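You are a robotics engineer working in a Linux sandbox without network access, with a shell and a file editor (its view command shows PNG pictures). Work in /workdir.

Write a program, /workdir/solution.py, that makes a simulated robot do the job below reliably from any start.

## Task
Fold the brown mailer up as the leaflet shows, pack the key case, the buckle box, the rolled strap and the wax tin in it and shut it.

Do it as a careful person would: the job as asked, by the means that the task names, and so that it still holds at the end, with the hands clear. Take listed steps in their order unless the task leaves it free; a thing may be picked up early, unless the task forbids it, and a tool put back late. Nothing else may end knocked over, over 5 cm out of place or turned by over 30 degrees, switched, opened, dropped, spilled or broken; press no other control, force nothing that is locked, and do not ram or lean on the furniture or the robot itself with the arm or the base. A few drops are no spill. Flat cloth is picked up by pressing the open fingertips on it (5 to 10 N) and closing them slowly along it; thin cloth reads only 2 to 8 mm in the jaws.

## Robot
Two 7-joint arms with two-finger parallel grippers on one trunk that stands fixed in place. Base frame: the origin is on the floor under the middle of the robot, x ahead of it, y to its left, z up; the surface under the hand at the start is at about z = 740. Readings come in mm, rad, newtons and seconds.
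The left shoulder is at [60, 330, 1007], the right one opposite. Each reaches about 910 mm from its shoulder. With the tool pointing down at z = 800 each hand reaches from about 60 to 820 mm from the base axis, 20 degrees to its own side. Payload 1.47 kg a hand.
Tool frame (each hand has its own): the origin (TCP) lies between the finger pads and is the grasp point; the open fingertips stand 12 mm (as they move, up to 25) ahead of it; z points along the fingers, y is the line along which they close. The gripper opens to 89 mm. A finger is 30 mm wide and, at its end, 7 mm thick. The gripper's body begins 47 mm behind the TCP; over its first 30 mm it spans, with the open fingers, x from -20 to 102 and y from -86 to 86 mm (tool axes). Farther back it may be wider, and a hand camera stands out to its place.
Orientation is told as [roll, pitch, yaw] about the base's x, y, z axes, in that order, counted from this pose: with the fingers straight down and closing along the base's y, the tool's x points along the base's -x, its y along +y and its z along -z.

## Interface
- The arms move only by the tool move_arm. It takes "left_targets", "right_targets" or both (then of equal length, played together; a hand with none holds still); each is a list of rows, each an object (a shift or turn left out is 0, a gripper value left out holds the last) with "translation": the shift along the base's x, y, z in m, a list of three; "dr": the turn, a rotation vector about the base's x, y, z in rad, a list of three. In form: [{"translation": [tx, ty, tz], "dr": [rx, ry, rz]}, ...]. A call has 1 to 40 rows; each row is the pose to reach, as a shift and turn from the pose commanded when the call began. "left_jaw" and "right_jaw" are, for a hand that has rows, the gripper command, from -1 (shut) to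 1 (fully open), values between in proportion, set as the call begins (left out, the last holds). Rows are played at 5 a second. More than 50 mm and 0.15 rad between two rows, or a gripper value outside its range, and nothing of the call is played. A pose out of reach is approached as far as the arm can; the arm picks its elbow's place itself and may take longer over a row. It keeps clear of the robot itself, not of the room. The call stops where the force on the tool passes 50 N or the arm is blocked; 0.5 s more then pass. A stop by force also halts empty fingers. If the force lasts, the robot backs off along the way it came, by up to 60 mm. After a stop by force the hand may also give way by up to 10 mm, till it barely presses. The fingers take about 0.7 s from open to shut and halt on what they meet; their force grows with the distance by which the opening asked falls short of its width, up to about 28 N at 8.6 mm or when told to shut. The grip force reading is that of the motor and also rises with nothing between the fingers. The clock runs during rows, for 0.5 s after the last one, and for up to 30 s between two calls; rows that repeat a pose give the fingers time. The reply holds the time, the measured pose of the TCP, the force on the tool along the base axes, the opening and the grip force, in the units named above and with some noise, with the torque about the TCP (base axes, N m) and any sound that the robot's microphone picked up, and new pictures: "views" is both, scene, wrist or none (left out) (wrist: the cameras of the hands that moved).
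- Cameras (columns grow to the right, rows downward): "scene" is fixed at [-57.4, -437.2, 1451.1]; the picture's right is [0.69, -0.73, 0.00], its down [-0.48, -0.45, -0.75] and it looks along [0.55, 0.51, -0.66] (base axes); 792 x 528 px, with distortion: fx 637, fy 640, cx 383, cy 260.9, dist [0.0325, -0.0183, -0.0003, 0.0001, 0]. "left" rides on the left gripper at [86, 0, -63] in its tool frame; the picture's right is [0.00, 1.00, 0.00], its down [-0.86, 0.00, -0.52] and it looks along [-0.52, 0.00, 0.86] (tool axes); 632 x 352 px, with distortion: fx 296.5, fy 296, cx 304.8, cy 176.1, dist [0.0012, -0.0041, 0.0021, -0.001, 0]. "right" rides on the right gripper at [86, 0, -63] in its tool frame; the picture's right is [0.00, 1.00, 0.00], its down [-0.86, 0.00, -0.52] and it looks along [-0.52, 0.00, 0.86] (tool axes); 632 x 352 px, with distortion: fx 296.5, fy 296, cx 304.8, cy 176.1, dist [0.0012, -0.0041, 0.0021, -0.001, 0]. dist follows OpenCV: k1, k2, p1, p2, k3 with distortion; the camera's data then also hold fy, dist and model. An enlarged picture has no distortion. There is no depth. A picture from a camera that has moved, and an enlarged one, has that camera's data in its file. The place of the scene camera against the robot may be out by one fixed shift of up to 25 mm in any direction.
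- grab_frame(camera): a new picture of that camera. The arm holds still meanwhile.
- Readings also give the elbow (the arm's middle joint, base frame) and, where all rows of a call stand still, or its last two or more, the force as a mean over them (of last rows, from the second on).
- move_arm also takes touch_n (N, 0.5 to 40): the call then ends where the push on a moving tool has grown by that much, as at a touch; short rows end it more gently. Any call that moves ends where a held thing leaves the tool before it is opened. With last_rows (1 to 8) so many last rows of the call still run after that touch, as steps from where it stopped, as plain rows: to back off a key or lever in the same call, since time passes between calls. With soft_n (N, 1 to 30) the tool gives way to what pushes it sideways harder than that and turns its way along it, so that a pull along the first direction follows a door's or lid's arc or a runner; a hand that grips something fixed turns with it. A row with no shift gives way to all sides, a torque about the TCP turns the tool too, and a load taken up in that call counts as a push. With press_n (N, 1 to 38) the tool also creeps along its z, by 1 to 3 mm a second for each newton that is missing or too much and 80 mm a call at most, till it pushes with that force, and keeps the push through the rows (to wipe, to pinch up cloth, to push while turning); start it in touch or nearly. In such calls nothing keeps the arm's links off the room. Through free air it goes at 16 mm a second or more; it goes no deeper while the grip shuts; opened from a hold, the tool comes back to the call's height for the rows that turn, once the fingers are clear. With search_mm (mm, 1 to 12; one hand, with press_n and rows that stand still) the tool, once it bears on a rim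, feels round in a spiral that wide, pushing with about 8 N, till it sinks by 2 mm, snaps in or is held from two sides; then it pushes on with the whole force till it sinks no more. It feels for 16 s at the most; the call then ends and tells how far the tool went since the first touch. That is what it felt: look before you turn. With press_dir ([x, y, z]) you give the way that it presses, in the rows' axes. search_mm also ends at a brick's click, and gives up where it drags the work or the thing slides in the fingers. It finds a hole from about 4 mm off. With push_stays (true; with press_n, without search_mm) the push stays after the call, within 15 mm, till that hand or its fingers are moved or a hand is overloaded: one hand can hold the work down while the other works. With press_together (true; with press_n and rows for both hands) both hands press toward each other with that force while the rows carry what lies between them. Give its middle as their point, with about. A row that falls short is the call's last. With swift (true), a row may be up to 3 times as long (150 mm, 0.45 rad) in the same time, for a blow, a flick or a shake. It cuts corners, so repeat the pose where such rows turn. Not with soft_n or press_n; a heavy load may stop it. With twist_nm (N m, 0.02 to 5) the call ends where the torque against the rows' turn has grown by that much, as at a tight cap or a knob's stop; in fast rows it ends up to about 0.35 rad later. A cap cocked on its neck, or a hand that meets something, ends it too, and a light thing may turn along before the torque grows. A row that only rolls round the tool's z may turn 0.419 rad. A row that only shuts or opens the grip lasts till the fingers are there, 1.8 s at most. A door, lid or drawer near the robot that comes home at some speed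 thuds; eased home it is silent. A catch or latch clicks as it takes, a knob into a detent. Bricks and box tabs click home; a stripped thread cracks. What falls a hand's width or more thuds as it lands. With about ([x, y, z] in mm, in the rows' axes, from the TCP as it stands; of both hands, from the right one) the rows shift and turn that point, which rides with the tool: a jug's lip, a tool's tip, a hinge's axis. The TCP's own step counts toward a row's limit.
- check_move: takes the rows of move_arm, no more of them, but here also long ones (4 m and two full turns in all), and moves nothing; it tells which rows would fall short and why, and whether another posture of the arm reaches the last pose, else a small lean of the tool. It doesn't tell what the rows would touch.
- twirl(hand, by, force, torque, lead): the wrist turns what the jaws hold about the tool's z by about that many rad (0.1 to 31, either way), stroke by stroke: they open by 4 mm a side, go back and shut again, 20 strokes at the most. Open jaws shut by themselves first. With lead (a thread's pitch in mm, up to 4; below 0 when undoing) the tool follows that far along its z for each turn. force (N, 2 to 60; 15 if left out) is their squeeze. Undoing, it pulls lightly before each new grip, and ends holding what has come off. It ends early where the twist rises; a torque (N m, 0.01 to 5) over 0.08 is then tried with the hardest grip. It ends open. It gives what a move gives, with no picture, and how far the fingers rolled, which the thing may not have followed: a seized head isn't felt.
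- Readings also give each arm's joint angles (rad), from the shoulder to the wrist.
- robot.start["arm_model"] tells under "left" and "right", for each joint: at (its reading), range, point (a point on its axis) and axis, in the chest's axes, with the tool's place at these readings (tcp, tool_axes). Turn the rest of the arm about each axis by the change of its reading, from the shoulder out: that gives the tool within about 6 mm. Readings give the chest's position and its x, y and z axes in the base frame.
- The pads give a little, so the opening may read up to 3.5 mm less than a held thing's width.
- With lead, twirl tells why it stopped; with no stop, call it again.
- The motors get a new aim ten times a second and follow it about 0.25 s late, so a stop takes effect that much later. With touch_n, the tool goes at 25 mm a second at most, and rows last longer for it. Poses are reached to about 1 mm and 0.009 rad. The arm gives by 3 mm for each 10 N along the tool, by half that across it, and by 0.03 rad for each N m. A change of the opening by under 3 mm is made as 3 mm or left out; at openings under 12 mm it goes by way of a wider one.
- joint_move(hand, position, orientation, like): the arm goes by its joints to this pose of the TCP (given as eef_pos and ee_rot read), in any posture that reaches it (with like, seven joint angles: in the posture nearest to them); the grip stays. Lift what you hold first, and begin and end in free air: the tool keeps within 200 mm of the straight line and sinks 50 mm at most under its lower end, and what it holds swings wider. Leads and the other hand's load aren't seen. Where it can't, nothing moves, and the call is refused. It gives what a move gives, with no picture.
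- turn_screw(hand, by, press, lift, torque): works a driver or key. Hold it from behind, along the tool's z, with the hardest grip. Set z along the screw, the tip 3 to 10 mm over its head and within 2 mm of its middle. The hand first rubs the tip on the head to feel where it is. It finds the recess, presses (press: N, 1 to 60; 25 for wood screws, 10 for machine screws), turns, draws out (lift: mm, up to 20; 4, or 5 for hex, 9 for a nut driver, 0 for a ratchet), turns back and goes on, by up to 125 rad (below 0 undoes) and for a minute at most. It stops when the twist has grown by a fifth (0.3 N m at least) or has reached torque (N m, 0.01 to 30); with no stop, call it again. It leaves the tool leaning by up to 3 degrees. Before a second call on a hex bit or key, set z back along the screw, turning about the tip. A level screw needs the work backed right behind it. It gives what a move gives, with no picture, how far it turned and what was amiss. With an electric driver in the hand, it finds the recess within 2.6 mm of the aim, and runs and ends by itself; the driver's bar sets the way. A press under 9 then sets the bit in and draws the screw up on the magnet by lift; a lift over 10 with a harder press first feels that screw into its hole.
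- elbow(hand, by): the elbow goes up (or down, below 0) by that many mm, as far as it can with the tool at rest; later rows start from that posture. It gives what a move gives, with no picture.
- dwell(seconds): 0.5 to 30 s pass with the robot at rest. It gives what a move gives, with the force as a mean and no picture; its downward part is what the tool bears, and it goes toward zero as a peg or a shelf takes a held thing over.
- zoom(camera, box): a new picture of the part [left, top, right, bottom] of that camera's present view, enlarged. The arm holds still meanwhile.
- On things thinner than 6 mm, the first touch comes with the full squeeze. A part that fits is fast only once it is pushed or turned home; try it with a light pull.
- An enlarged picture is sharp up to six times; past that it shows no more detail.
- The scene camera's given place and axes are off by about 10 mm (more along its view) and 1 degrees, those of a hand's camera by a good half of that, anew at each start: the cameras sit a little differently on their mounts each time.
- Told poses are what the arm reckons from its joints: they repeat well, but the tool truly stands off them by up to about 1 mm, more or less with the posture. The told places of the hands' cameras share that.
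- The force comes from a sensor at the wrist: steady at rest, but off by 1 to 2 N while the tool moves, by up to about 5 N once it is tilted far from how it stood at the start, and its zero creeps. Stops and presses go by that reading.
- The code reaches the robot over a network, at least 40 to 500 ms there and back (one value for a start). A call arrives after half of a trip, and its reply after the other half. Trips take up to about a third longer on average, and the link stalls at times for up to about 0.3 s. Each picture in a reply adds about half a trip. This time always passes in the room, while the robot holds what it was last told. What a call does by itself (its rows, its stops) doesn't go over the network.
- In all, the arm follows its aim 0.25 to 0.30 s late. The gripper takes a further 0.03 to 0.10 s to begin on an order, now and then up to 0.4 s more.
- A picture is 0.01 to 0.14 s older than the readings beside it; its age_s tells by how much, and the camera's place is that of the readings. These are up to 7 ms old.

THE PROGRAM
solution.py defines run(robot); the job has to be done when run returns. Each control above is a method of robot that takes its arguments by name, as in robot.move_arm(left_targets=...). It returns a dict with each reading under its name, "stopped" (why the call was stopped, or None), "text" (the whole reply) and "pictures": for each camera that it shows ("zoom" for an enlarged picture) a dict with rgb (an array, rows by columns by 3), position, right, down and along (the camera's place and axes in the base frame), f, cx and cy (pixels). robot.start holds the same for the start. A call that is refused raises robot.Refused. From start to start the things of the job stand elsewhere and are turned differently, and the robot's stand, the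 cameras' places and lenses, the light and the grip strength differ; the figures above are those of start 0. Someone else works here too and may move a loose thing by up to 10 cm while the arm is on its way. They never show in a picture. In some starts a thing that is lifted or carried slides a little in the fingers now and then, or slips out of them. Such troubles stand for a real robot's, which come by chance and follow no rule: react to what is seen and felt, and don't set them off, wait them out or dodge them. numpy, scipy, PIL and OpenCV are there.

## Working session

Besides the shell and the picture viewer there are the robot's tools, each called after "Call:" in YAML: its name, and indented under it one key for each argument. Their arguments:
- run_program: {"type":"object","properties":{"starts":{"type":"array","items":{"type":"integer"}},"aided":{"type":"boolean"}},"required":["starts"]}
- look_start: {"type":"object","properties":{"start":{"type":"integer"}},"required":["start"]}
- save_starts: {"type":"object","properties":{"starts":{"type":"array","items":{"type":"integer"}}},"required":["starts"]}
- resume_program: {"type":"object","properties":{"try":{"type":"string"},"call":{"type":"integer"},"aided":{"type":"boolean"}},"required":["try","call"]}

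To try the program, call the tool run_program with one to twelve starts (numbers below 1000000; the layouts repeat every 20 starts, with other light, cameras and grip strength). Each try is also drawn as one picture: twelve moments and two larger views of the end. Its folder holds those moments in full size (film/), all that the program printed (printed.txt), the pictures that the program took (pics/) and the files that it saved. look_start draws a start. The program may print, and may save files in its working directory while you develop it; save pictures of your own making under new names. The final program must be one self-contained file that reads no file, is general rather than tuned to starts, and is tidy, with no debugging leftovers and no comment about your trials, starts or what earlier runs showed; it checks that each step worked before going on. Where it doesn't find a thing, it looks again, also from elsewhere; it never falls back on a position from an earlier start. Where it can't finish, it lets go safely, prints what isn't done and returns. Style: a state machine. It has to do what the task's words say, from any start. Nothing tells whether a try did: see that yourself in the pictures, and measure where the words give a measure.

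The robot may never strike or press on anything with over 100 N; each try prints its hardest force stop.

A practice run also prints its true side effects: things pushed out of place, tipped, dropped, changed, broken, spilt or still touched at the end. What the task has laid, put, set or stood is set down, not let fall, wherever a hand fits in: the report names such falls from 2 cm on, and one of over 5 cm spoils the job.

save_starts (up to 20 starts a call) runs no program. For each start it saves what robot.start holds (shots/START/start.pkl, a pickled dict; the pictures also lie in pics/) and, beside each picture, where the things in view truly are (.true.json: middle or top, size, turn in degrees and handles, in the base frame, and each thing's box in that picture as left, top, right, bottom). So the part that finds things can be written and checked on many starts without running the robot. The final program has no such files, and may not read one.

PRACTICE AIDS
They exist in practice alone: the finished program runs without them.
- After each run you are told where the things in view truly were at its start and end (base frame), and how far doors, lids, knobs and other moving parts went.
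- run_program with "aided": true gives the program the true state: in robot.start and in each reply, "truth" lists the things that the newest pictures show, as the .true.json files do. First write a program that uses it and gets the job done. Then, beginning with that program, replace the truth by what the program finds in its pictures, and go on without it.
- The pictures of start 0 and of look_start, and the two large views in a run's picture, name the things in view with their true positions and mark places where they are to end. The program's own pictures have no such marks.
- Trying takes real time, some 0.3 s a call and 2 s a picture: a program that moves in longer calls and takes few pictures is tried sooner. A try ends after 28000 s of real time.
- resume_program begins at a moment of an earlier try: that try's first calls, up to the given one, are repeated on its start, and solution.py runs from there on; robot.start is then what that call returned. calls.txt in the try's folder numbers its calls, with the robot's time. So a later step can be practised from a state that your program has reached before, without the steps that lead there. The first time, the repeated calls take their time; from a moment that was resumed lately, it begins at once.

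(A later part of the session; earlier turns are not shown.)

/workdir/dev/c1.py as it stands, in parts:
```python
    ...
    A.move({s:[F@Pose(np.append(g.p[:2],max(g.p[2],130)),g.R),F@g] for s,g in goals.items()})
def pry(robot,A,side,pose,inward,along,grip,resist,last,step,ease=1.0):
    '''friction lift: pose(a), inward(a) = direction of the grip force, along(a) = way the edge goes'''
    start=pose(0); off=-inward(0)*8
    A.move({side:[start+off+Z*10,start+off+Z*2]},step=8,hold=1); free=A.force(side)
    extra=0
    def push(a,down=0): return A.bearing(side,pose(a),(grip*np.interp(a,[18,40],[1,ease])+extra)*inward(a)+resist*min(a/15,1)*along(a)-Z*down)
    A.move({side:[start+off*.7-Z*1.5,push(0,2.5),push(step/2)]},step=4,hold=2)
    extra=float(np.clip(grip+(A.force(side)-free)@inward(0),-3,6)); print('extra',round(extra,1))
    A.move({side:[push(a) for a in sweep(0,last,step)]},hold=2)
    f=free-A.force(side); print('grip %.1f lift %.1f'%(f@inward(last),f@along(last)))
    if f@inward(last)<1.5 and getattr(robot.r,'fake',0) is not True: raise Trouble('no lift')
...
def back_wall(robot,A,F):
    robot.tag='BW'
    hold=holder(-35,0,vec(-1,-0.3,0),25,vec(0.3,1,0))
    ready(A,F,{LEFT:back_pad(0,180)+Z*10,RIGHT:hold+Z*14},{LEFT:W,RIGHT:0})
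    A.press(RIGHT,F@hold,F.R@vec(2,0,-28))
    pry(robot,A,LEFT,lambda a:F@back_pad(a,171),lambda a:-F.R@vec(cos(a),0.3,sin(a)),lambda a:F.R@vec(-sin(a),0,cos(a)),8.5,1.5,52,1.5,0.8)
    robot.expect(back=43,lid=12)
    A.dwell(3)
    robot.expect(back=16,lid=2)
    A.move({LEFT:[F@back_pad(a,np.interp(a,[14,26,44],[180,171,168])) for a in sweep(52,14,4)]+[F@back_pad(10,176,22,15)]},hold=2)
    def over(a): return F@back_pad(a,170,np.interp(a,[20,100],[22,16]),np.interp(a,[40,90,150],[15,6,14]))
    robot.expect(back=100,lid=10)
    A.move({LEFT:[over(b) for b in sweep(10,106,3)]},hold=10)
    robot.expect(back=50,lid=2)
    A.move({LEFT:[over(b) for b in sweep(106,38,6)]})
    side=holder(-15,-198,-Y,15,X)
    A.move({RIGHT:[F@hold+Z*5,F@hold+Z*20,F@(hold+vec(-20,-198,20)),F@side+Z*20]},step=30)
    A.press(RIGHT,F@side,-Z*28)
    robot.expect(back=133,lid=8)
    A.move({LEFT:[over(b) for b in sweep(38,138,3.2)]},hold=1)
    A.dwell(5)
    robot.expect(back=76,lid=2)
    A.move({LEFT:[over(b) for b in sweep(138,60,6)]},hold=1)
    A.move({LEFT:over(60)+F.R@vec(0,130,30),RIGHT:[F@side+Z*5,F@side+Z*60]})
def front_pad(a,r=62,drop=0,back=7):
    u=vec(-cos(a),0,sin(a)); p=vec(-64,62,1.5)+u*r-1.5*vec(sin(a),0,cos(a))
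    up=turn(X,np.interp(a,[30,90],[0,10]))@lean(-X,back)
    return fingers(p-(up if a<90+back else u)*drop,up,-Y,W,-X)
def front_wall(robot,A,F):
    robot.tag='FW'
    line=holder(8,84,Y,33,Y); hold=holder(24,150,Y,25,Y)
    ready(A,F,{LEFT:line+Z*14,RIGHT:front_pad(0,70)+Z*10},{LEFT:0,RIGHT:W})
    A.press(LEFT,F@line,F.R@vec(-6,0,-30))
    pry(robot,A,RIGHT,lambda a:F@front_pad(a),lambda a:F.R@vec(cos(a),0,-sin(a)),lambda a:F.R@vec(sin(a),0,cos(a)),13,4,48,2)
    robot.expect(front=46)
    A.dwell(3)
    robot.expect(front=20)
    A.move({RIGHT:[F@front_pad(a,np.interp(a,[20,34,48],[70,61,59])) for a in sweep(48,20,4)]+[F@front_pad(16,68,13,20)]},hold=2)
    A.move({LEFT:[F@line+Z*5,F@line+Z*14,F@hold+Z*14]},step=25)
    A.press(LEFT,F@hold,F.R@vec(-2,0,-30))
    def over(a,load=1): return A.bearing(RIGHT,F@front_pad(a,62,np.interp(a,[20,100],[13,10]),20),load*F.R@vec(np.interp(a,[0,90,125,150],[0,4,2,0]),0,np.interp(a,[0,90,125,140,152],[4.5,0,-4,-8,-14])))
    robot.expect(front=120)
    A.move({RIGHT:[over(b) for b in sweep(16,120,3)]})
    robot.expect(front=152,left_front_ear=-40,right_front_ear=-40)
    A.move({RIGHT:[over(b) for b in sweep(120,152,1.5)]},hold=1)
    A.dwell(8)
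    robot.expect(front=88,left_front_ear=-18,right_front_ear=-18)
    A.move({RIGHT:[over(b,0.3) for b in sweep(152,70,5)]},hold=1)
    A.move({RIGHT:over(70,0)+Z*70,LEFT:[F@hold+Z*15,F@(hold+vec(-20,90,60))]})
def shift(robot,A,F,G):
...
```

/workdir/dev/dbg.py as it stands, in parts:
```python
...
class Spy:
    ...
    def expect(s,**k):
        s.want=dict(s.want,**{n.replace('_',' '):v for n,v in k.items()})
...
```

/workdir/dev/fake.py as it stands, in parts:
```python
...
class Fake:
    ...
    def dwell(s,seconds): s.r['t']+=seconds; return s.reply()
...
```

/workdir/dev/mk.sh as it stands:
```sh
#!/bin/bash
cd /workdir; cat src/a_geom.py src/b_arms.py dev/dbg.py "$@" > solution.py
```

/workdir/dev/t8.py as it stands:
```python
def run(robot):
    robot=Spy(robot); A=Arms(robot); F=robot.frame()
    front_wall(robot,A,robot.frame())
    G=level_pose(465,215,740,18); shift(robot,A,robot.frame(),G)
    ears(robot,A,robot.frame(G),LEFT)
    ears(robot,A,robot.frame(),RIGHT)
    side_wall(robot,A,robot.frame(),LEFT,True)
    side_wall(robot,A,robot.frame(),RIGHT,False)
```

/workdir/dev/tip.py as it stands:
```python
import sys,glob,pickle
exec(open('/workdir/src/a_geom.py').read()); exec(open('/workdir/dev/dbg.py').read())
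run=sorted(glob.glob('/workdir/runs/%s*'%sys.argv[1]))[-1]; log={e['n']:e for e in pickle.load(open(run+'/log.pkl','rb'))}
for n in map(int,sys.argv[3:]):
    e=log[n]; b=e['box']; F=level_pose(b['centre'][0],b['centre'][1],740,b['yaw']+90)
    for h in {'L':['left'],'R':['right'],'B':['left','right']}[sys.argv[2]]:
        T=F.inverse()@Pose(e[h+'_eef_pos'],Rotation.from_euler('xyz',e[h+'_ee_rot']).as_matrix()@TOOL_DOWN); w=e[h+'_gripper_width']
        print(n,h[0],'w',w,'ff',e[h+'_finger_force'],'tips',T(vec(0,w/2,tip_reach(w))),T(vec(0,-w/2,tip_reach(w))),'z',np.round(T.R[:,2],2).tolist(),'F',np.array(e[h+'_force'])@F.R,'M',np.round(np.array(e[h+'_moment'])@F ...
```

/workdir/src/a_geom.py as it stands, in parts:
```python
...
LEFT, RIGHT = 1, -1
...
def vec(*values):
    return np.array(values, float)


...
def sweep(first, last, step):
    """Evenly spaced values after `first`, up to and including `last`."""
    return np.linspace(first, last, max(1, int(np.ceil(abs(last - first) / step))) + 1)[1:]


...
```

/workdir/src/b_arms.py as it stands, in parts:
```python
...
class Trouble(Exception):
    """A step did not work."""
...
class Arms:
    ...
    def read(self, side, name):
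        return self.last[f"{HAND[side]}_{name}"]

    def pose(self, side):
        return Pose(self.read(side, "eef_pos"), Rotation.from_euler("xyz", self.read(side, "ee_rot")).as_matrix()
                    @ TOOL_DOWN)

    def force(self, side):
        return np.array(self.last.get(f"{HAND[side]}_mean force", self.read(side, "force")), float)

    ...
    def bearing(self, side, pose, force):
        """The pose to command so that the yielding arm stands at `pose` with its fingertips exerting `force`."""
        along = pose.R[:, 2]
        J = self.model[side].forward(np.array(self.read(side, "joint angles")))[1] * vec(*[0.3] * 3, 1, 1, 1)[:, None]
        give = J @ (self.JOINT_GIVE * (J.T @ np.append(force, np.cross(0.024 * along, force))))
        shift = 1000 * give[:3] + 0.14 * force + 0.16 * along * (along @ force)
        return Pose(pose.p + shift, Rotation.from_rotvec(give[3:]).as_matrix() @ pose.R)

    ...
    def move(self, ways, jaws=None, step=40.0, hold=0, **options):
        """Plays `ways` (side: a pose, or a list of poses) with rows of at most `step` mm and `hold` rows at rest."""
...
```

```bash
cd /workdir; cat runs/040_start11/printed.txt | tail -60; ls runs/040_start11; tail -30 runs/040_start11/calls.txt | cut -c1-200
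```

```text
0 t90  L[-0 -0 -0]w60 R[-0 0 0]w0 (426,232,-0) 18/0 back=76
6 t102 FW L[1 1 25]w0 R[-0 -0 0]w60 (426,232,-0) 18/0 
7 t104 FW L[5 -1 30]w0 R[-0 -0 0]w60 (426,232,-0) 18/0 
9 t107 FW L[5 -1 30]w0 R[-11 1 -0]w62 (426,232,-0) 18/0 front=2
extra 2.1
10 t113 FW L[6 -1 29]w0 R[-11 1 5]w63 (427,232,-0) 18/0 front=45
grip 10.7 lift 4.7
11 t117 FW L[6 -1 29]w0 R[-11 0 5]w63 (427,232,-0) 18/0 
12 t120 FW L[5 -1 30]w0 R[0 0 0]w60 (427,232,-0) 18/0 front=22
13 t121 FW L[-0 -0 -0]w0 R[-0 0 -0]w60 (427,232,-0) 18/0 
15 t124 FW L[-1 1 25]w0 R[-0 0 0]w60 (427,232,0) 18/0 
16 t125 FW L[1 0 28]w0 R[-0 0 0]w60 (427,232,0) 18/0 
17 t133 FW L[3 -2 27]w0 R[-3 1 2]w61 (432,232,0) 20/0 front=116
18 t138 FW L[4 -2 27]w0 R[-9 1 6]w64 (441,235,0) 23/0 RFE=-12 front=142 LFE=-12
19 t147 FW L[4 -2 25]w0 R[-8 1 5]w63 (442,235,0) 23/0 RFE=-14 LFE=-14
20 t151 FW L[4 -2 26]w0 R[-0 0 0]w60 (442,235,0) 23/0 RFE=-1 front=85 LFE=-1
21 t154 FW L[-1 -0 -1]w0 R[-0 0 0]w60 (440,234,0) 24/0 
23 t158 shift L[-1 -0 -1]w0 R[-0 0 0]w3 (440,234,0) 24/0 front=88
24 t159 shift L[-1 -0 -1]w0 R[-0 0 0]w3 (465,214,0) 18/0 
25 t161 shift L[-1 -0 -1]w0 R[-0 0 0]w30 (465,214,-0) 18/0 front=85
32 t174 ears L[-1 -0 -0]w0 R[-3 -1 22]w0 (465,214,-0) 18/0 
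33 t176 ears L[-1 -0 -0]w0 R[0 -0 26]w0 (465,214,-0) 18/0 
35 t186 ears L[-0 0 -0]w0 R[0 -0 25]w0 (465,214,-0) 18/0 LFE=139
37 t194 ears L[-1 0 -0]w0 R[0 -0 25]w0 (465,214,-0) 18/0 LFE=80
40 t205 ears L[-1 1 -0]w0 R[0 -0 25]w0 (465,214,-0) 18/0 LBE=138
42 t212 ears L[-0 -0 -0]w0 R[-0 -0 25]w0 (465,214,-0) 18/0 LBE=80 back=71
43 t215 ears L[-1 -0 -1]w0 R[-0 -0 0]w0 (463,212,-0) 18/0 
48 t224 ears L[-3 1 22]w0 R[-0 0 0]w0 (463,212,-0) 18/0 
49 t225 ears L[-2 -1 24]w0 R[-0 0 0]w0 (463,212,-0) 18/0 
51 t234 ears L[-2 -1 24]w0 R[0 -1 0]w0 (463,212,-0) 18/0 RFE=136 front=85
53 t242 ears L[-1 -1 24]w0 R[-0 0 0]w0 (463,212,-0) 18/0 RFE=78
56 t253 ears L[-2 -1 24]w0 R[-1 -0 0]w0 (463,212,-0) 18/0 RBE=142 back=72
58 t261 ears L[-2 -1 24]w0 R[-0 0 0]w0 (463,212,-0) 18/0 RBE=82 back=70
59 t264 side L[-1 0 -0]w0 R[-0 0 0]w0 (462,212,-0) 18/0 
64 t276 side L[-1 -0 -0]w0 R[-1 -1 18]w0 (462,213,-0) 18/0 
65 t277 side L[-1 -0 -0]w0 R[1 -0 22]w0 (462,213,-0) 18/0 
67 t281 side L[-4 -1 -1]w0 R[1 -0 22]w0 (462,213,-0) 18/0 
extra 1.7
68 t287 side L[-1 -0 -0]w0 R[2 0 22]w0 (462,213,-0) 17/0 LO=4
grip 0.2 lift -0.6
Traceback (most recent call last):
  File "solution.py", line 520, in run
    side_wall(robot,A,robot.frame(),LEFT,True)
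    ~~~~~~~~~^^^^^^^^^^^^^^^^^^^^^^^^^^^^^^^^^
  File "solution.py", line 480, in side_wall
    pry(robot,A,s,rim,lambda a:F.R@X,lambda a:F.R@vec(0,-s*sin(a),cos(a)),5.2,1.7,42,1.5)
    ~~~^^^^^^^^^^^^^^^^^^^^^^^^^^^^^^^^^^^^^^^^^^^^^^^^^^^^^^^^^^^^^^^^^^^^^^^^^^^^^^^^^^
  File "solution.py", line 372, in pry
    if f@inward(last)<1.5 and getattr(robot.r,'fake',0) is not True: raise Trouble('no lift')
                                                                     ^^^^^^^^^^^^^^^^^^^^^^^^
<run_path>.Trouble: no lift
calls.txt
film
film.png
log.pkl
printed.txt
solution.py
68 197.0 s move_arm
69 204.6 s move_arm
70 209.2 s dwell
71 212.4 s move_arm
72 215.2 s move_arm
73 216.5 s joint_move
74 218.5 s joint_move
75 221.2 s move_arm
76 222.4 s move_arm
77 223.8 s move_arm
78 224.8 s move_arm
79 226.0 s move_arm
80 234.5 s move_arm
81 239.1 s dwell
82 242.4 s move_arm
83 244.1 s move_arm
84 245.5 s move_arm
85 253.1 s move_arm
86 257.7 s dwell
87 260.9 s move_arm
88 264.3 s move_arm
89 267.4 s joint_move
90 268.9 s joint_move
91 272.9 s move_arm
92 274.1 s move_arm
93 275.9 s move_arm
94 277.2 s move_arm
95 278.5 s move_arm
96 280.7 s move_arm
97 287.3 s move_arm
```

View /workdir/start0/pics/000_scene.png

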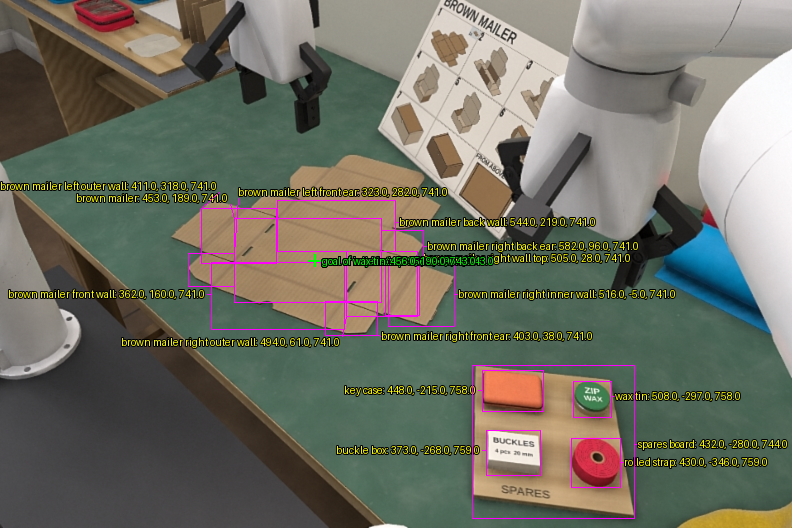

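```bash
cd /workdir; python3 - <<'E'
import re
s=open('dev/c1.py').read()
a=s.index("def pry("); b=s.index("W=60")
s=s[:a]+'''def pry(robot,A,side,pose,inward,along,grip,resist,last,ease=1.0):
    """friction lift: pose(a), inward(a) = direction of the grip force, along(a) = way the edge goes"""
    start=pose(0); off=-inward(0)*8; fake=getattr(robot.r,'fake',0) is True
    A.move({side:[start+off+Z*10,start+off+Z*2]},step=8,hold=3); free=A.force(side)
    extra=0
    def want(a): return grip*np.interp(a,[18,40],[1,ease])
    def push(a,down=0): return A.bearing(side,pose(a),(want(a)+extra)*inward(a)+resist*min(a/15,1)*along(a)-Z*down)
    def felt(a): return want(a) if fake else (free-A.force(side))@inward(a)
    A.move({side:[start+off*.7-Z*1.5,push(0,2.5),push(0,0.5)]},step=4,hold=3)
    for _ in range(4):
        miss=grip-felt(0); print('miss %.1f'%miss,free-A.force(side))
        if abs(miss)<0.1*grip: break
        extra+=np.clip(1.3*miss,-4,5)
        A.move({side:push(0,0.5)},step=4,hold=3)
    at=0
    for stop in (3,7,13,22,33,last):
        A.move({side:[push(a) for a in sweep(at,stop,1 if stop<10 else 2)]},hold=3); at=stop
        print(' a',at,'grip %.1f lift %.1f extra %.1f'%(felt(at),(free-A.force(side))@along(at),extra))
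        if felt(at)<1.2: raise Trouble('no lift')
        extra+=np.clip(want(at)-felt(at),-2,3)
'''+s[b:]
s=s.replace("8.5,1.5,52,1.5,0.8)","8.5,1.5,52,0.8)").replace("13,4,48,2)","13,4,48,0.85)").replace("5.2,1.7,42,1.5)","5.8,1.7,42,0.9)")
a=s.index("    robot.expect(front=120)"); b=s.index("    A.move({RIGHT:over(70,0)")
s=s[:a]+'''    robot.expect(front=126)
    A.move({RIGHT:[over(b) for b in sweep(16,126,3)]})
    robot.expect(front=152,left_front_ear=-40,right_front_ear=-40)
    def down(t): return A.bearing(RIGHT,F@(front_pad(126,62,10,20)+vec(2,0,-23)*t),F.R@vec(2*(1-t),0,-4-14*t))
    A.move({RIGHT:[down(t) for t in sweep(0,1,0.06)]},hold=1)
    A.dwell(8)
    robot.expect(front=88,left_front_ear=-18,right_front_ear=-18)
    A.move({RIGHT:[down(t) for t in sweep(1,0,0.2)]+[over(b,0.3) for b in sweep(126,70,5)]},hold=1)
'''+s[b:]
open('dev/c1.py','w').write(s)
E
dev/mk.sh dev/c1.py dev/t8.py; python3 dev/fake.py 11 038 23 2>&1 | grep -v "^ a\|^miss" | tail -50
```

```text
0 t90  L[-0 -0 -0]w60 R[-0 0 0]w0 (426,232,-0) 18/0 back=76
left min [-0.7, -0.7, -0.6, 2.0, -0.1, 0.0, -1.1] max [0.4, 0.5, 0.9, 3.0, 1.7, 1.3, 2.0]
right min [0.1, 0.1, -0.5, 0.8, -0.2, 0.2, -0.5] max [1.6, 1.2, 0.5, 2.2, 1.1, 1.3, 2.6]
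t 440
29 shift R.rib/front -2@2
30 shift R.rib/front 2@1
39 ears L.link/l front ear 3@3
40 ears L.rib/l front ear 0@39
47 ears L.inlink/l front ear 2@1
55 ears R.link/r front ear 3@3
56 ears R.rib/r front ear 0@39
60 ears R.blackbox/r wing 3@4
63 ears R.inlink/r front ear 2@1
85 side L.rib/l inner -3@23
90 side L.rib/l inner 2@3
93 side L.inlink/l outer 3@2; L.inlink/l top 3@2
94 side L.inlink/l top 0@1; L.inlink/l outer 0@1
95 side L.rib/l outer -4@1; L.rib/l top -4@1; L.inlink/l top -3@1; L.inlink/l outer -3@1; L.inlink/l inner -2@6; L.link/l outer -1@1; L.link/l top -1@1
120 side R.rib/r inner -3@23
123 side R.rib/r inner 2@3
126 side R.inlink/r outer 3@2; R.inlink/r top 3@2
127 side R.inlink/r top 0@1; R.inlink/r outer 0@1
128 side R.rib/r outer -4@1; R.rib/r top -4@1; R.inlink/r top -3@1; R.inlink/r outer -3@1; R.inlink/r inner -2@6; R.link/r outer -1@1; R.link/r top -1@1
```

Call:
resume_program:
  try: "038_start11"
  call: 29
  aided: true

```text
start 11: the program crashed; ended at 257 s after 61 calls; force stops 1, the hardest at 50 N; side effects: mailer is still touched; picture: runs/041_start11/film.png
truly, at the start (base frame, mm): brown mailer middle [425.0, 232.0, 741.0], turned -107.0 degrees; key case middle [456.0, -230.0, 758.0], turned 82.0 degrees; brown mailer inside top [428.0, 231.0, 743.0], turned -107.0 degrees; buckle box middle [547.0, -245.0, 759.0], turned 82.0 degrees; rolled strap middle [560.0, -149.0, 759.0], turned 82.0 degrees; wax tin middle [470.0, -130.0, 758.0], turned 82.0 degrees; spares board middle [513.0, -195.0, 744.0], turned 82.0 degrees; brown mailer back wall middle [516.0, 203.0, 741.0], turned to -0.0 degrees (shut 90.0, open 0.0); brown mailer right outer wall middle [384.0, 103.0, 741.0], turned to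 0.0 degrees (shut 90.0, open 0.0); brown mailer front wall middle [334.0, 261.0, 741.0], turned to 0.0 degrees (shut 90.0, open 0.0); brown mailer right back ear middle [476.0, 81.0, 741.0], turned to 0.0 degrees (shut 90.0, open 0.0); brown mailer right front ear middle [296.0, 138.0, 741.0], turned to -0.0 degrees (shut 90.0, open 0.0); brown mailer right wall top middle [374.0, 70.0, 741.0], turned to 0.0 degrees (shut 90.0, open 0.0); brown mailer left outer wall middle [465.0, 361.0, 741.0], turned to 0.0 degrees (shut 90.0, open 0.0); brown mailer right inner wall middle [363.0, 37.0, 741.0], turned to 0.0 degrees (shut 90.0, open 0.0); brown mailer left back ear middle [553.0, 326.0, 741.0], turned to 0.0 degrees (shut 90.0, open 0.0)
truly, at the end (base frame, mm): brown mailer middle [461.0, 134.0, 741.0], turned -58.0 degrees; key case middle [456.0, -230.0, 758.0], turned 82.0 degrees; brown mailer inside top [464.0, 136.0, 743.0], turned -58.0 degrees; buckle box middle [547.0, -245.0, 759.0], turned 82.0 degrees; rolled strap middle [560.0, -149.0, 759.0], turned 82.0 degrees; wax tin middle [470.0, -130.0, 758.0], turned 82.0 degrees; brown mailer left front ear middle [370.0, 202.0, 776.0], turned to 78.8 degrees (shut 90.0, open 0.0); brown mailer right back ear middle [590.0, 63.0, 771.0], turned to -1.1 degrees (shut 90.0, open 0.0); brown mailer left outer wall middle [390.0, 249.0, 742.0], turned to 0.0 degrees (shut 90.0, open 0.0); brown mailer right inner wall middle [568.0, -40.0, 742.0], turned to 0.4 degrees (shut 90.0, open 0.0); brown mailer front wall middle [402.0, 98.0, 772.0], turned to 80.0 degrees (shut 90.0, open 0.0); brown mailer right wall top middle [550.0, -10.0, 742.0], turned to -0.4 degrees (shut 90.0, open 0.0); brown mailer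 back wall middle [522.0, 172.0, 772.0], turned to 75.3 degrees (shut 90.0, open 0.0); brown mailer left back ear middle [454.0, 281.0, 771.0], turned to 1.3 degrees (shut 90.0, open 0.0); brown mailer right outer wall middle [532.0, 19.0, 742.0], turned to 0.0 degrees (shut 90.0, open 0.0); brown mailer left wall top middle [372.0, 279.0, 742.0], turned to 0.1 degrees (shut 90.0, open 0.0)
truly, parts that move: brown mailer back wall turns from 90 (shut) to 0 (open) degrees: -0 at the start, -0 to 77.9 on the way, 75.3 at the end; brown mailer right outer wall turns from 90 (shut) to 0 (open) degrees: 0 at the start, 0 to 0.4 on the way, 0 at the end; brown mailer front wall turns from 90 (shut) to 0 (open) degrees: 0 at the start, 0 to 138.4 on the way, 80 at the end; brown mailer right back ear turns from 90 (shut) to 0 (open) degrees: 0 at the start, -1.2 to 0 on the way, -1.1 at the end; brown mailer right front ear turns from 90 (shut) to 0 (open) degrees: -0 at the start, -5.4 to 137.6 on the way, 80.1 at the end; brown mailer right wall top turns from 90 (shut) to 0 (open) degrees: 0 at the start, -0.5 to 0 on the way, -0.4 at the end; brown mailer left outer wall turns from 90 (shut) to 0 (open) degrees: 0 at the start, -0.2 to 0.1 on the way, 0 at the end; brown mailer right inner wall turns from 90 (shut) to 0 (open) degrees: 0 at the start, 0 to 0.5 on the way, 0.4 at the end
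1]w0 R[-0 0 0]w30 (465,216,-0) 18/0 front=82
38 t183 ears L[-1 -0 -0]w0 R[-1 -1 20]w0 (465,216,-0) 18/0 
39 t185 ears L[-1 -0 -0]w0 R[-2 -0 26]w0 (465,216,-0) 18/0 
40 t187 ears L[-1 -0 -0]w0 R[-2 -0 26]w0 (465,216,-0) 18/0 
41 t195 ears L[-0 0 -0]w0 R[-2 -0 26]w0 (465,216,-0) 18/0 LFE=137
42 t200 ears L[-0 0 -0]w0 R[-2 -0 26]w0 (465,216,-0) 18/0 
43 t204 ears L[-0 0 -0]w0 R[-2 -0 26]w0 (465,216,-0) 18/0 LFE=79
44 t205 ears L[-1 0 1]w0 R[-1 -0 1]w0 (465,216,-0) 18/0  STOP stopped in row 5 (left hand): the force on the tool passed its limit at 50 N (the readings are from after the 
45 t207 ears L[-0 1 2]w0 R[0 -1 2]w0 (465,216,-0) 18/0 
46 t214 ears L[0 2 -0]w0 R[-1 -1 2]w0 (461,134,-0) 32/0 LBE=5 back=78
48 t222 ears L[-0 -0 -1]w0 R[-1 -0 2]w0 (461,134,-0) 32/0 LBE=1 back=76
49 t226 ears L[-1 -0 -0]w0 R[-0 0 0]w0 (461,134,-0) 32/0 
54 t235 ears L[-2 1 23]w0 R[-0 0 0]w0 (461,134,-0) 32/0 
55 t236 ears L[-0 1 26]w0 R[-0 0 0]w0 (461,134,-0) 32/0 
57 t246 ears L[-1 1 26]w0 R[0 -0 0]w0 (461,134,-0) 32/0 RFE=138
59 t254 ears L[-1 1 26]w0 R[-0 0 0]w0 (461,134,-0) 32/0 RFE=80
60 t256 ears L[-1 1 26]w0 R[-0 0 0]w0 (461,134,-0) 32/0  right hand SHORT: row 4 (row 4: the arm is stretched; short by 29.0 mm and 0.07 rad)
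61 t256 ears L[-1 1 26]w0 R[0 0 0]w0 (461,134,-0) 32/0  right hand SHORT: row 2 (row 2: the arm is stretched; short by 9.0 mm and 0.017 rad)
Traceback (most recent call last):
  File "solution.py", line 529, in run
    ears(robot,A,robot.frame(),RIGHT)
    ~~~~^^^^^^^^^^^^^^^^^^^^^^^^^^^^^
  File "solution.py", line 478, in ears
    A.move({s:[F@tip(way,g,np.interp(g,[0,40],[47,42])) for g in sweep(g0,143,5)]},hold=2)
    ~~~~~~^^^^^^^^^^^^^^^^^^^^^^^^^^^^^^^^^^^^^^^^^^^^^^^^^^^^^^^^^^^^^^^^^^^^^^^^^^^^^^^^
  File "solution.py", line 272, in move
    self.play({side: way[first:first + self.ROWS] for side, way in rows.items()}, jaws or {}, options)
    ~~~~~~~~~^^^^^^^^^^^^^^^^^^^^^^^^^^^^^^^^^^^^^^^^^^^^^^^^^^^^^^^^^^^^^^^^^^^^^^^^^^^^^^^^^^^^^^^^^
  File "solution.py", line 285, in play
    self.last = self.robot.move_arm(**call)
                ~~~~~~~~~~~~~~~~~~~^^^^^^^^
  File "solution.py", line 337, in g
    if s.short>=2: raise RuntimeError('short twice')
                   ^^^^^^^^^^^^^^^^^^^^^^^^^^^^^^^^^
RuntimeError: short twice
```

```bash
cd /workdir; head -52 runs/041_start11/printed.txt | cut -c1-260; python3 dev/tip.py 041 B 23 24 25 43 44; python3 dev/view.py run=041 24 44 s=1.2
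```

```text
0 t90  L[-0 -0 -0]w60 R[-0 0 0]w0 (426,232,-0) 18/0 back=76
6 t103 FW L[2 1 24]w0 R[-0 -0 0]w60 (426,232,-0) 18/0 
7 t104 FW L[4 -0 30]w0 R[-0 -0 0]w60 (426,232,-0) 18/0 
9 t108 FW L[5 -1 30]w0 R[-11 1 -0]w62 (426,232,-0) 18/0 
miss 2.3 [10.5  2.4  0.4]
10 t110 FW L[5 -1 29]w0 R[-13 1 -0]w63 (427,232,-0) 18/0 
miss 0.3 [12.4  2.9  0.3]
11 t112 FW L[5 -1 29]w0 R[-14 -0 -0]w63 (427,232,0) 18/0 front=3
 a 3 grip 13.9 lift 1.3 extra 3.0
12 t114 FW L[5 -1 29]w0 R[-13 -0 -1]w63 (427,232,-0) 18/0 front=8
 a 7 grip 12.3 lift 2.6 extra 2.1
13 t115 FW L[5 -1 29]w0 R[-13 -0 -1]w63 (427,232,-0) 18/0 front=14
 a 13 grip 12.1 lift 3.9 extra 2.9
14 t118 FW L[7 -0 28]w0 R[-13 0 0]w63 (428,232,-0) 18/0 front=22
 a 22 grip 11.9 lift 4.9 extra 3.7
15 t120 FW L[7 -0 28]w0 R[-12 1 2]w63 (428,232,-0) 19/0 front=31
 a 33 grip 11.1 lift 5.2 extra 4.5
16 t123 FW L[8 -0 28]w0 R[-12 0 5]w63 (428,232,-0) 19/0 front=44
 a 48 grip 11.1 lift 5.6 extra 5.1
18 t129 FW L[7 -0 28]w0 R[-0 0 0]w60 (428,232,-0) 19/0 front=21
19 t131 FW L[-1 -0 -0]w0 R[-0 0 0]w60 (427,232,-0) 19/0 
21 t134 FW L[-1 -0 25]w0 R[-0 0 0]w60 (427,232,0) 19/0 
22 t135 FW L[1 -0 28]w0 R[-1 0 0]w60 (427,232,0) 19/0 
23 t143 FW L[2 -2 30]w0 R[-3 2 3]w61 (432,232,0) 21/0 front=123
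24 t147 FW L[2 -2 29]w0 R[-6 4 4]w64 (433,232,0) 21/0 RFE=-5 front=138 LFE=-5
25 t156 FW L[2 -2 29]w0 R[-6 4 4]w64 (434,232,0) 21/0 
26 t160 FW L[2 -2 30]w0 R[-0 0 0]w60 (434,232,0) 21/0 RFE=-1 front=82 LFE=-1
27 t162 FW L[-1 -1 -1]w0 R[-0 0 0]w60 (432,232,0) 22/0 
29 t166 shift L[-1 -1 -1]w0 R[-0 0 0]w3 (432,233,0) 22/0 back=73 front=88
30 t168 shift L[-1 -1 -0]w0 R[-0 0 0]w3 (465,216,0) 18/0 
31 t169 shift L[-1 -1 -1]w0 R[-0 0 0]w30 (465,216,-0) 18/0 front=82
38 t183 ears L[-1 -0 -0]w0 R[-1 -1 20]w0 (465,216,-0) 18/0 
39 t185 ears L[-1 -0 -0]w0 R[-2 -0 26]w0 (465,216,-0) 18/0 
40 t187 ears L[-1 -0 -0]w0 R[-2 -0 26]w0 (465,216,-0) 18/0 
41 t195 ears L[-0 0 -0]w0 R[-2 -0 26]w0 (465,216,-0) 18/0 LFE=137
42 t200 ears L[-0 0 -0]w0 R[-2 -0 26]w0 (465,216,-0) 18/0 
43 t204 ears L[-0 0 -0]w0 R[-2 -0 26]w0 (465,216,-0) 18/0 LFE=79
44 t205 ears L[-1 0 1]w0 R[-1 -0 1]w0 (465,216,-0) 18/0  STOP stopped in row 5 (left hand): the force on the tool passed its limit at 50 N (the readings are from after the 
45 t207 ears L[-0 1 2]w0 R[0 -1 2]w0 (465,216,-0) 18/0 
46 t214 ears L[0 2 -0]w0 R[-1 -1 2]w0 (461,134,-0) 32/0 LBE=5 back=78
48 t222 ears L[-0 -0 -1]w0 R[-1 -0 2]w0 (461,134,-0) 32/0 LBE=1 back=76
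49 t226 ears L[-1 -0 -0]w0 R[-0 0 0]w0 (461,134,-0) 32/0 
54 t235 ears L[-2 1 23]w0 R[-0 0 0]w0 (461,134,-0) 32/0 
55 t236 ears L[-0 1 26]w0 R[-0 0 0]w0 (461,134,-0) 32/0 
57 t246 ears L[-1 1 26]w0 R[0 -0 0]w0 (461,134,-0) 32/0 RFE=138
59 t254 ears L[-1 1 26]w0 R[-0 0 0]w0 (461,134,-0) 32/0 RFE=80
60 t256 ears L[-1 1 26]w0 R[-0 0 0]w0 (461,134,-0) 32/0  right hand SHORT: row 4 (row 4: the arm is stretched; short by 29.0 mm and 0.07 rad)
61 t256 ears L[-1 1 26]w0 R[0 0 0]w0 (461,134,-0) 32/0  right hand SHORT: row 2 (row 2: the arm is stretched; short by 9.0 mm and 0.017 rad)
Traceback (most recent call last):
23 l w 0.0 ff 18.9 tips [ 24.8 149.5   8.4] [ 24.8 149.5   8.4] z [-0.02, -0.42, -0.91] F [ 1.6 -2.  30.2] M [0.09, -0.14, 0.05]
23 r w 60.8 ff 2.1 tips [-37.2  65.6  45.1] [19.8 63.  65.9] z [0.35, 0.15, -0.93] F [-3.   1.9  3.1] M [0.0, 0.09, -0.08]
24 l w 0.0 ff 19.1 tips [ 23.8 149.8   8.4] [ 23.8 149.8   8.4] z [-0.02, -0.42, -0.91] F [ 1.7 -2.3 29.3] M [0.07, -0.16, 0.1]
24 r w 63.9 ff 3.2 tips [-46.3  66.2   8. ] [14.  63.8 29.1] z [0.33, 0.14, -0.93] F [-5.9  4.   4. ] M [-0.07, 0.05, -0.14]
25 l w 0.0 ff 19.1 tips [ 22.9 150.2   8.4] [ 22.9 150.2   8.4] z [-0.02, -0.42, -0.91] F [ 1.8 -2.2 29.3] M [0.06, -0.15, 0.05]
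25 r w 63.9 ff 2.7 tips [-46.8  65.9   7.8] [13.5 63.6 28.9] z [0.33, 0.14, -0.93] F [-5.2  3.7  4.1] M [-0.09, 0.05, -0.13]
43 l w 0.0 ff 18.4 tips [-38.9 222.8  21.4] [-38.9 222.8  21.4] z [-0.0, -0.54, -0.84] F [-0.4  0.1 -0.3] M [-0.04, -0.05, 0.03]
43 r w 0.0 ff 18.8 tips [ -4.2 -51.2   7.3] [ -4.2 -51.2   7.3] z [-0.0, 0.34, -0.94] F [-1.6 -0.1 25.9] M [-0.19, -0.01, -0.04]
44 l w 0.0 ff 18.7 tips [ 92.2 215.8   8.4] [ 92.2 215.8   8.4] z [-0.19, -0.51, -0.84] F [-1.3  0.2  1. ] M [-0.01, -0.04, 0.04]
44 r w 0.0 ff 18.8 tips [ -4.1 -52.    7.7] [ -4.1 -52.    7.7] z [-0.0, 0.34, -0.94] F [-0.6 -0.4  1. ] M [-0.04, -0.05, -0.03]
24 FW {'right back ear': -1.2, 'right front ear': -4.9, 'left wing': 1.4, 'left back ear': -1.2, 'back': 74.9, 'left top': 2.7, 'front': 138.3, 'left front ear': -5.0}
   L tip [ 23.8 149.8   8.4] [(-0.8, 'plate1', 'left outer'), (-0.6, 'plate-1', 'left outer'), (0.4, 'plate-1', 'left top'), (0.8, 'plate1', 'left top'), (1.8, 'plate-1', 'table'), (1.8, 'plate1', 'table')]
   R tip [-16.2  65.   18.5] [(-4.1, 'plate1', 'front'), (0.9, 'plate1', 'floor'), (0.9, 'rib1', 'front'), (3.5, 'plate1', 'table')]
   gap (np.float64(39.8), 'blackbox', 'blackbox')
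44 ears {'right back ear': -1.2, 'left wing': 1.3, 'left back ear': -1.1, 'back': 72.0, 'front': 80.2, 'left front ear': 79.2}
   L tip [ 92.2 215.8   8.4] [(-0.1, 'plate-1', 'table'), (-0.1, 'plate1', 'table')]
   R tip [ -4.1 -52.    7.7] [(-0.4, 'plate-1', 'floor'), (-0.4, 'plate1', 'floor'), (2.5, 'plate-1', 'table'), (2.5, 'plate1', 'table')]
   gap (np.float64(255.6), 'plate-1', 'plate-1')Traceback (most recent call last):
  File "/workdir/dev/view.py", line 90, in <module>
    for n in map(int,a):
             ~~~^^^^^^^
ValueError: invalid literal for int() with base 10: 's=1.2'
```

View /workdir/pics/v.png

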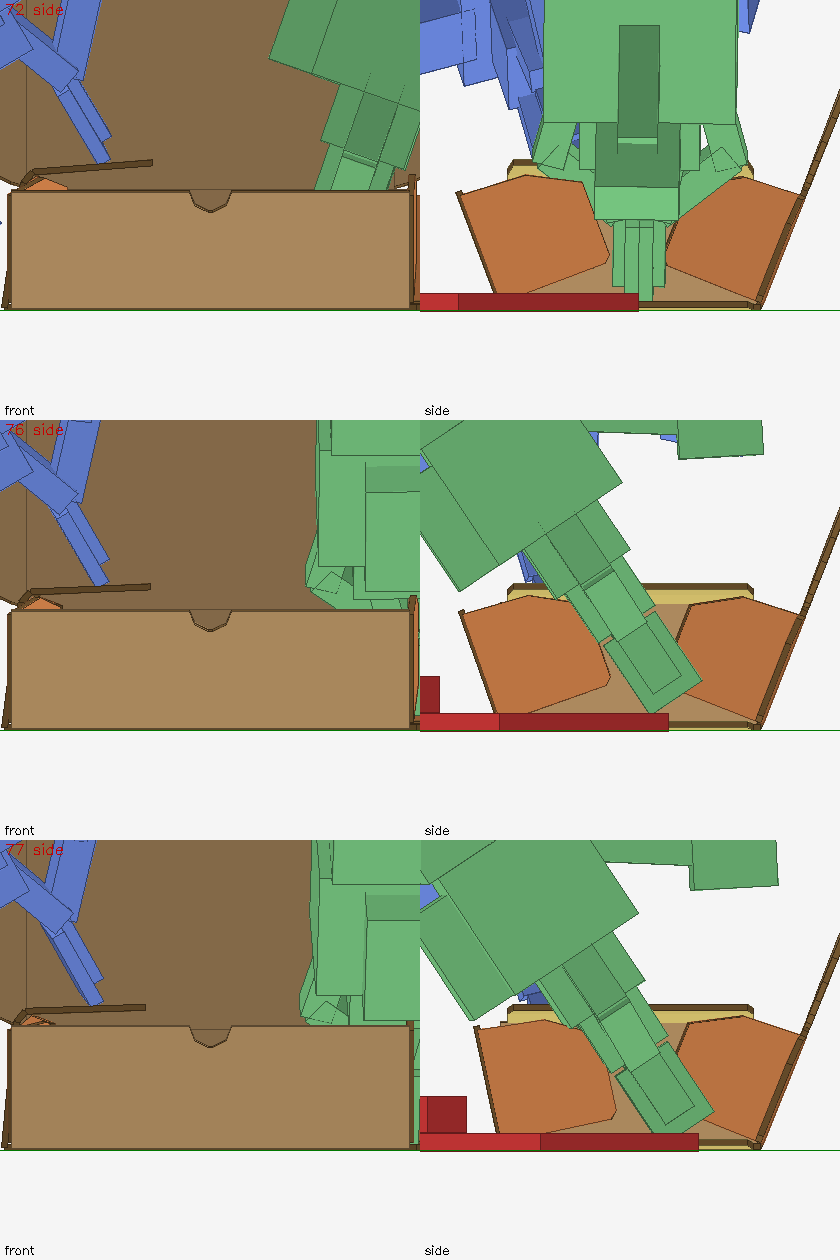

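```bash
cd /workdir; python3 dev/tip.py 040 R 17 18 19 20 21;  python3 dev/tip.py 041 R 22 26 27; python3 dev/view.py run=041 s=1.8 at=0,30,60 23 24; python3 - <<'E'
import pickle
L={e['n']:e for e in pickle.load(open('/workdir/runs/041_start11/log.pkl','rb'))}
for n in (23,24,25): print(L[n]['box'],L[n]['text'][:900])
E
```

```text
17 r w 60.8 ff 1.4 tips [-42.   64.6  48.2] [15.1 62.2 69. ] z [0.34, 0.15, -0.93] F [-3.5  0.7  2.4] M [-0.04, 0.11, -0.07]
18 r w 63.9 ff 5.4 tips [-37.6  66.7  18.6] [22.6 61.8 39.5] z [0.33, 0.13, -0.93] F [-9.4  0.9  5.7] M [-0.14, 0.22, -0.15]
19 r w 63.2 ff 4.6 tips [-37.2  66.7  19.4] [22.3 61.8 40. ] z [0.33, 0.13, -0.93] F [-7.3  1.2  5.4] M [-0.1, 0.14, -0.13]
20 r w 60.1 ff 0.1 tips [-92.5  72.7  49.9] [-36.2  67.9  70.4] z [0.35, 0.08, -0.93] F [-0.2  0.3  0. ] M [-0.04, -0.03, -0.02]
21 r w 60.1 ff 0.0 tips [-89.4  75.1 119.3] [-33.2  69.2 139.8] z [0.35, 0.08, -0.93] F [-0.3  0.3  0.1] M [-0.04, -0.05, -0.02]
22 r w 60.1 ff 0.0 tips [-125.3   63.7    6.4] [-68.7  63.   26.7] z [0.34, -0.0, -0.94] F [-0.5  0.3  0. ] M [-0.04, -0.07, -0.01]
26 r w 60.5 ff 0.0 tips [-86.7  69.4  48.8] [-29.9  66.5  69.5] z [0.34, 0.09, -0.93] F [-0.2  0.1  0. ] M [-0.01, -0.03, -0.01]
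27 r w 60.5 ff 0.1 tips [-84.2  70.6 118.4] [-27.5  66.7 139.1] z [0.35, 0.09, -0.93] F [-0.4  0.3  0.3] M [-0.05, -0.04, -0.02]
23 FW {'right back ear': -1.2, 'left wing': 1.4, 'left back ear': -1.2, 'back': 74.9, 'left top': 2.7, 'front': 122.6}
   L tip [ 24.8 149.5   8.4] [(-0.9, 'plate1', 'left outer'), (-0.7, 'plate-1', 'left outer'), (0.6, 'plate-1', 'left top'), (1.0, 'plate1', 'left top'), (1.8, 'plate-1', 'table'), (1.8, 'plate1', 'table')]
   R tip [-8.7 64.3 55.5] [(-1.4, 'plate1', 'front')]
   gap (np.float64(51.1), 'blackbox', 'blackbox')
24 FW {'right back ear': -1.2, 'right front ear': -4.9, 'left wing': 1.4, 'left back ear': -1.2, 'back': 74.9, 'left top': 2.7, 'front': 138.3, 'left front ear': -5.0}
   L tip [ 23.8 149.8   8.4] [(-0.8, 'plate1', 'left outer'), (-0.6, 'plate-1', 'left outer'), (0.4, 'plate-1', 'left top'), (0.8, 'plate1', 'left top'), (1.8, 'plate-1', 'table'), (1.8, 'plate1', 'table')]
   R tip [-16.2  65.   18.5] [(-4.1, 'plate1', 'front'), (0.9, 'plate1', 'floor'), (0.9, 'rib1', 'front'), (3.5, 'plate1', 'table')]
   gap (np.float64(39.8), 'blackbox', 'blackbox')
{'name': 'brown mailer', 'centre': [432.0, 232.0, 742.0], 'size': [206.0, 128.0, 3.0], 'yaw': -69.0, 'tilt': 0, 'foot_top_z': [740.0, 743.0]} t: 142.7
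left_eef_pos: [398.3, 390.4, 770.7]
left_ee_rot: [0.003, -0.438, -1.262]
left_force: [2.2, -1.3, 30.2]
left_moment: [0.14, -0.1, 0.05]
left_gripper_width: 0.0
left_finger_force: 18.9
left_joint angles: [-0.312, 0.072, -0.037, 2.641, 0.831, 0.616, 0.796]
left_elbow: [128.9, 354.0, 1295.9]
right_eef_pos: [395.2, 283.4, 815.0]
right_ee_rot: [-0.354, -0.155, 1.948]
right_force: [-3.5, 0.7, 3.1]
right_moment: [-0.03, 0.09, -0.08]
right_gripper_width: 60.8
right_finger_force: 2.1
right_joint angles: [1.283, 0.745, -0.232, 1.576, 0.047, 0.471, 2.323]
right_elbow: [139.1, -106.9, 1187.1]
right joints allow a turn about the tool's z of: [1.222, -5.934]
chest position: [-0.5, -0.5, 1007.0]
chest axes: [[1.0, 0.0, 0.0004], [0.0, 1.0, 0.0004], [-0.0004, -0.0004, 1.0]]
{'name': 'brown mailer', 'centre': [433.0, 232.0, 742.0], 'size': [206.0, 128.0, 3.0], 'yaw': -69.0, 'tilt': 0, 'foot_top_z': [740.0, 743.0]} t: 146.9
left_eef_pos: [398.3, 390.3, 770.7]
left_ee_rot: [0.003, -0.438, -1.262]
left_force: [2.4, -1.5, 29.3]
left_moment: [0.12, -0.13, 0.1]
left_gripper_width: 0.0
left_finger_force: 19.1
left_joint angles: [-0.312, 0.072, -0.037, 2.642, 0.833, 0.614, 0.798]
left_elbow: [128.9, 354.0, 1295.9]
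right_eef_pos: [389.3, 281.9, 777.5]
right_ee_rot: [-0.339, -0.141, 1.948]
right_force: [-6.9, 1.6, 4.0]
right_moment: [-0.08, 0.02, -0.14]
right_gripper_width: 63.9
right_finger_force: 3.2
right_joint angles: [1.283, 0.812, -0.223, 1.573, 0.054, 0.431, 2.328]
right_elbow: [141.0, -96.2, 1172.0]
right joints allow a turn about the tool's z of: [1.222, -5.934]
chest position: [-0.6, -0.5, 1007.0]
chest axes: [[1.0, 0.0, 0.0005], [0.0, 1.0, 0.0004], [-0.0005, -0.0004, 1.0]]
{'name': 'brown mailer', 'centre': [434.0, 232.0, 742.0], 'size': [206.0, 128.0, 3.0], 'yaw': -69.0, 'tilt': 0, 'foot_top_z': [740.0, 743.0]} t: 155.5
left_eef_pos: [398.3, 390.3, 770.7]
left_ee_rot: [0.003, -0.438, -1.262]
left_force: [2.5, -1.4, 29.3]
left_mean force: [2.51, -1.34, 29.35]
left_moment: [0.11, -0.12, 0.05]
left_gripper_width: 0.0
left_finger_force: 19.1
left_joint angles: [-0.312, 0.072, -0.037, 2.641, 0.833, 0.616, 0.796]
left_elbow: [128.9, 353.9, 1295.2]
right_eef_pos: [390.0, 281.5, 777.3]
right_ee_rot: [-0.339, -0.141, 1.948]
right_force: [-6.2, 1.6, 4.1]
right_mean force: [-6.58, 1.58, 4.02]
right_moment: [-0.1, 0.02, -0.13]
right_gripper_width: 63.9
right_finger_force: 2.7
right_joint angles: [1.283, 0.812, -0.223, 1.573, 0.054, 0.431, 2.328]
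right_elbow: [142.0, -95.9, 1171.1]
chest position: [-0.6, -0.5, 1007.0]
chest axes: [[1.0, 0.0, 0.0005], [0.0, 1.0, 0.0004], [-0.0005, -0.0004, 1.0]]
```

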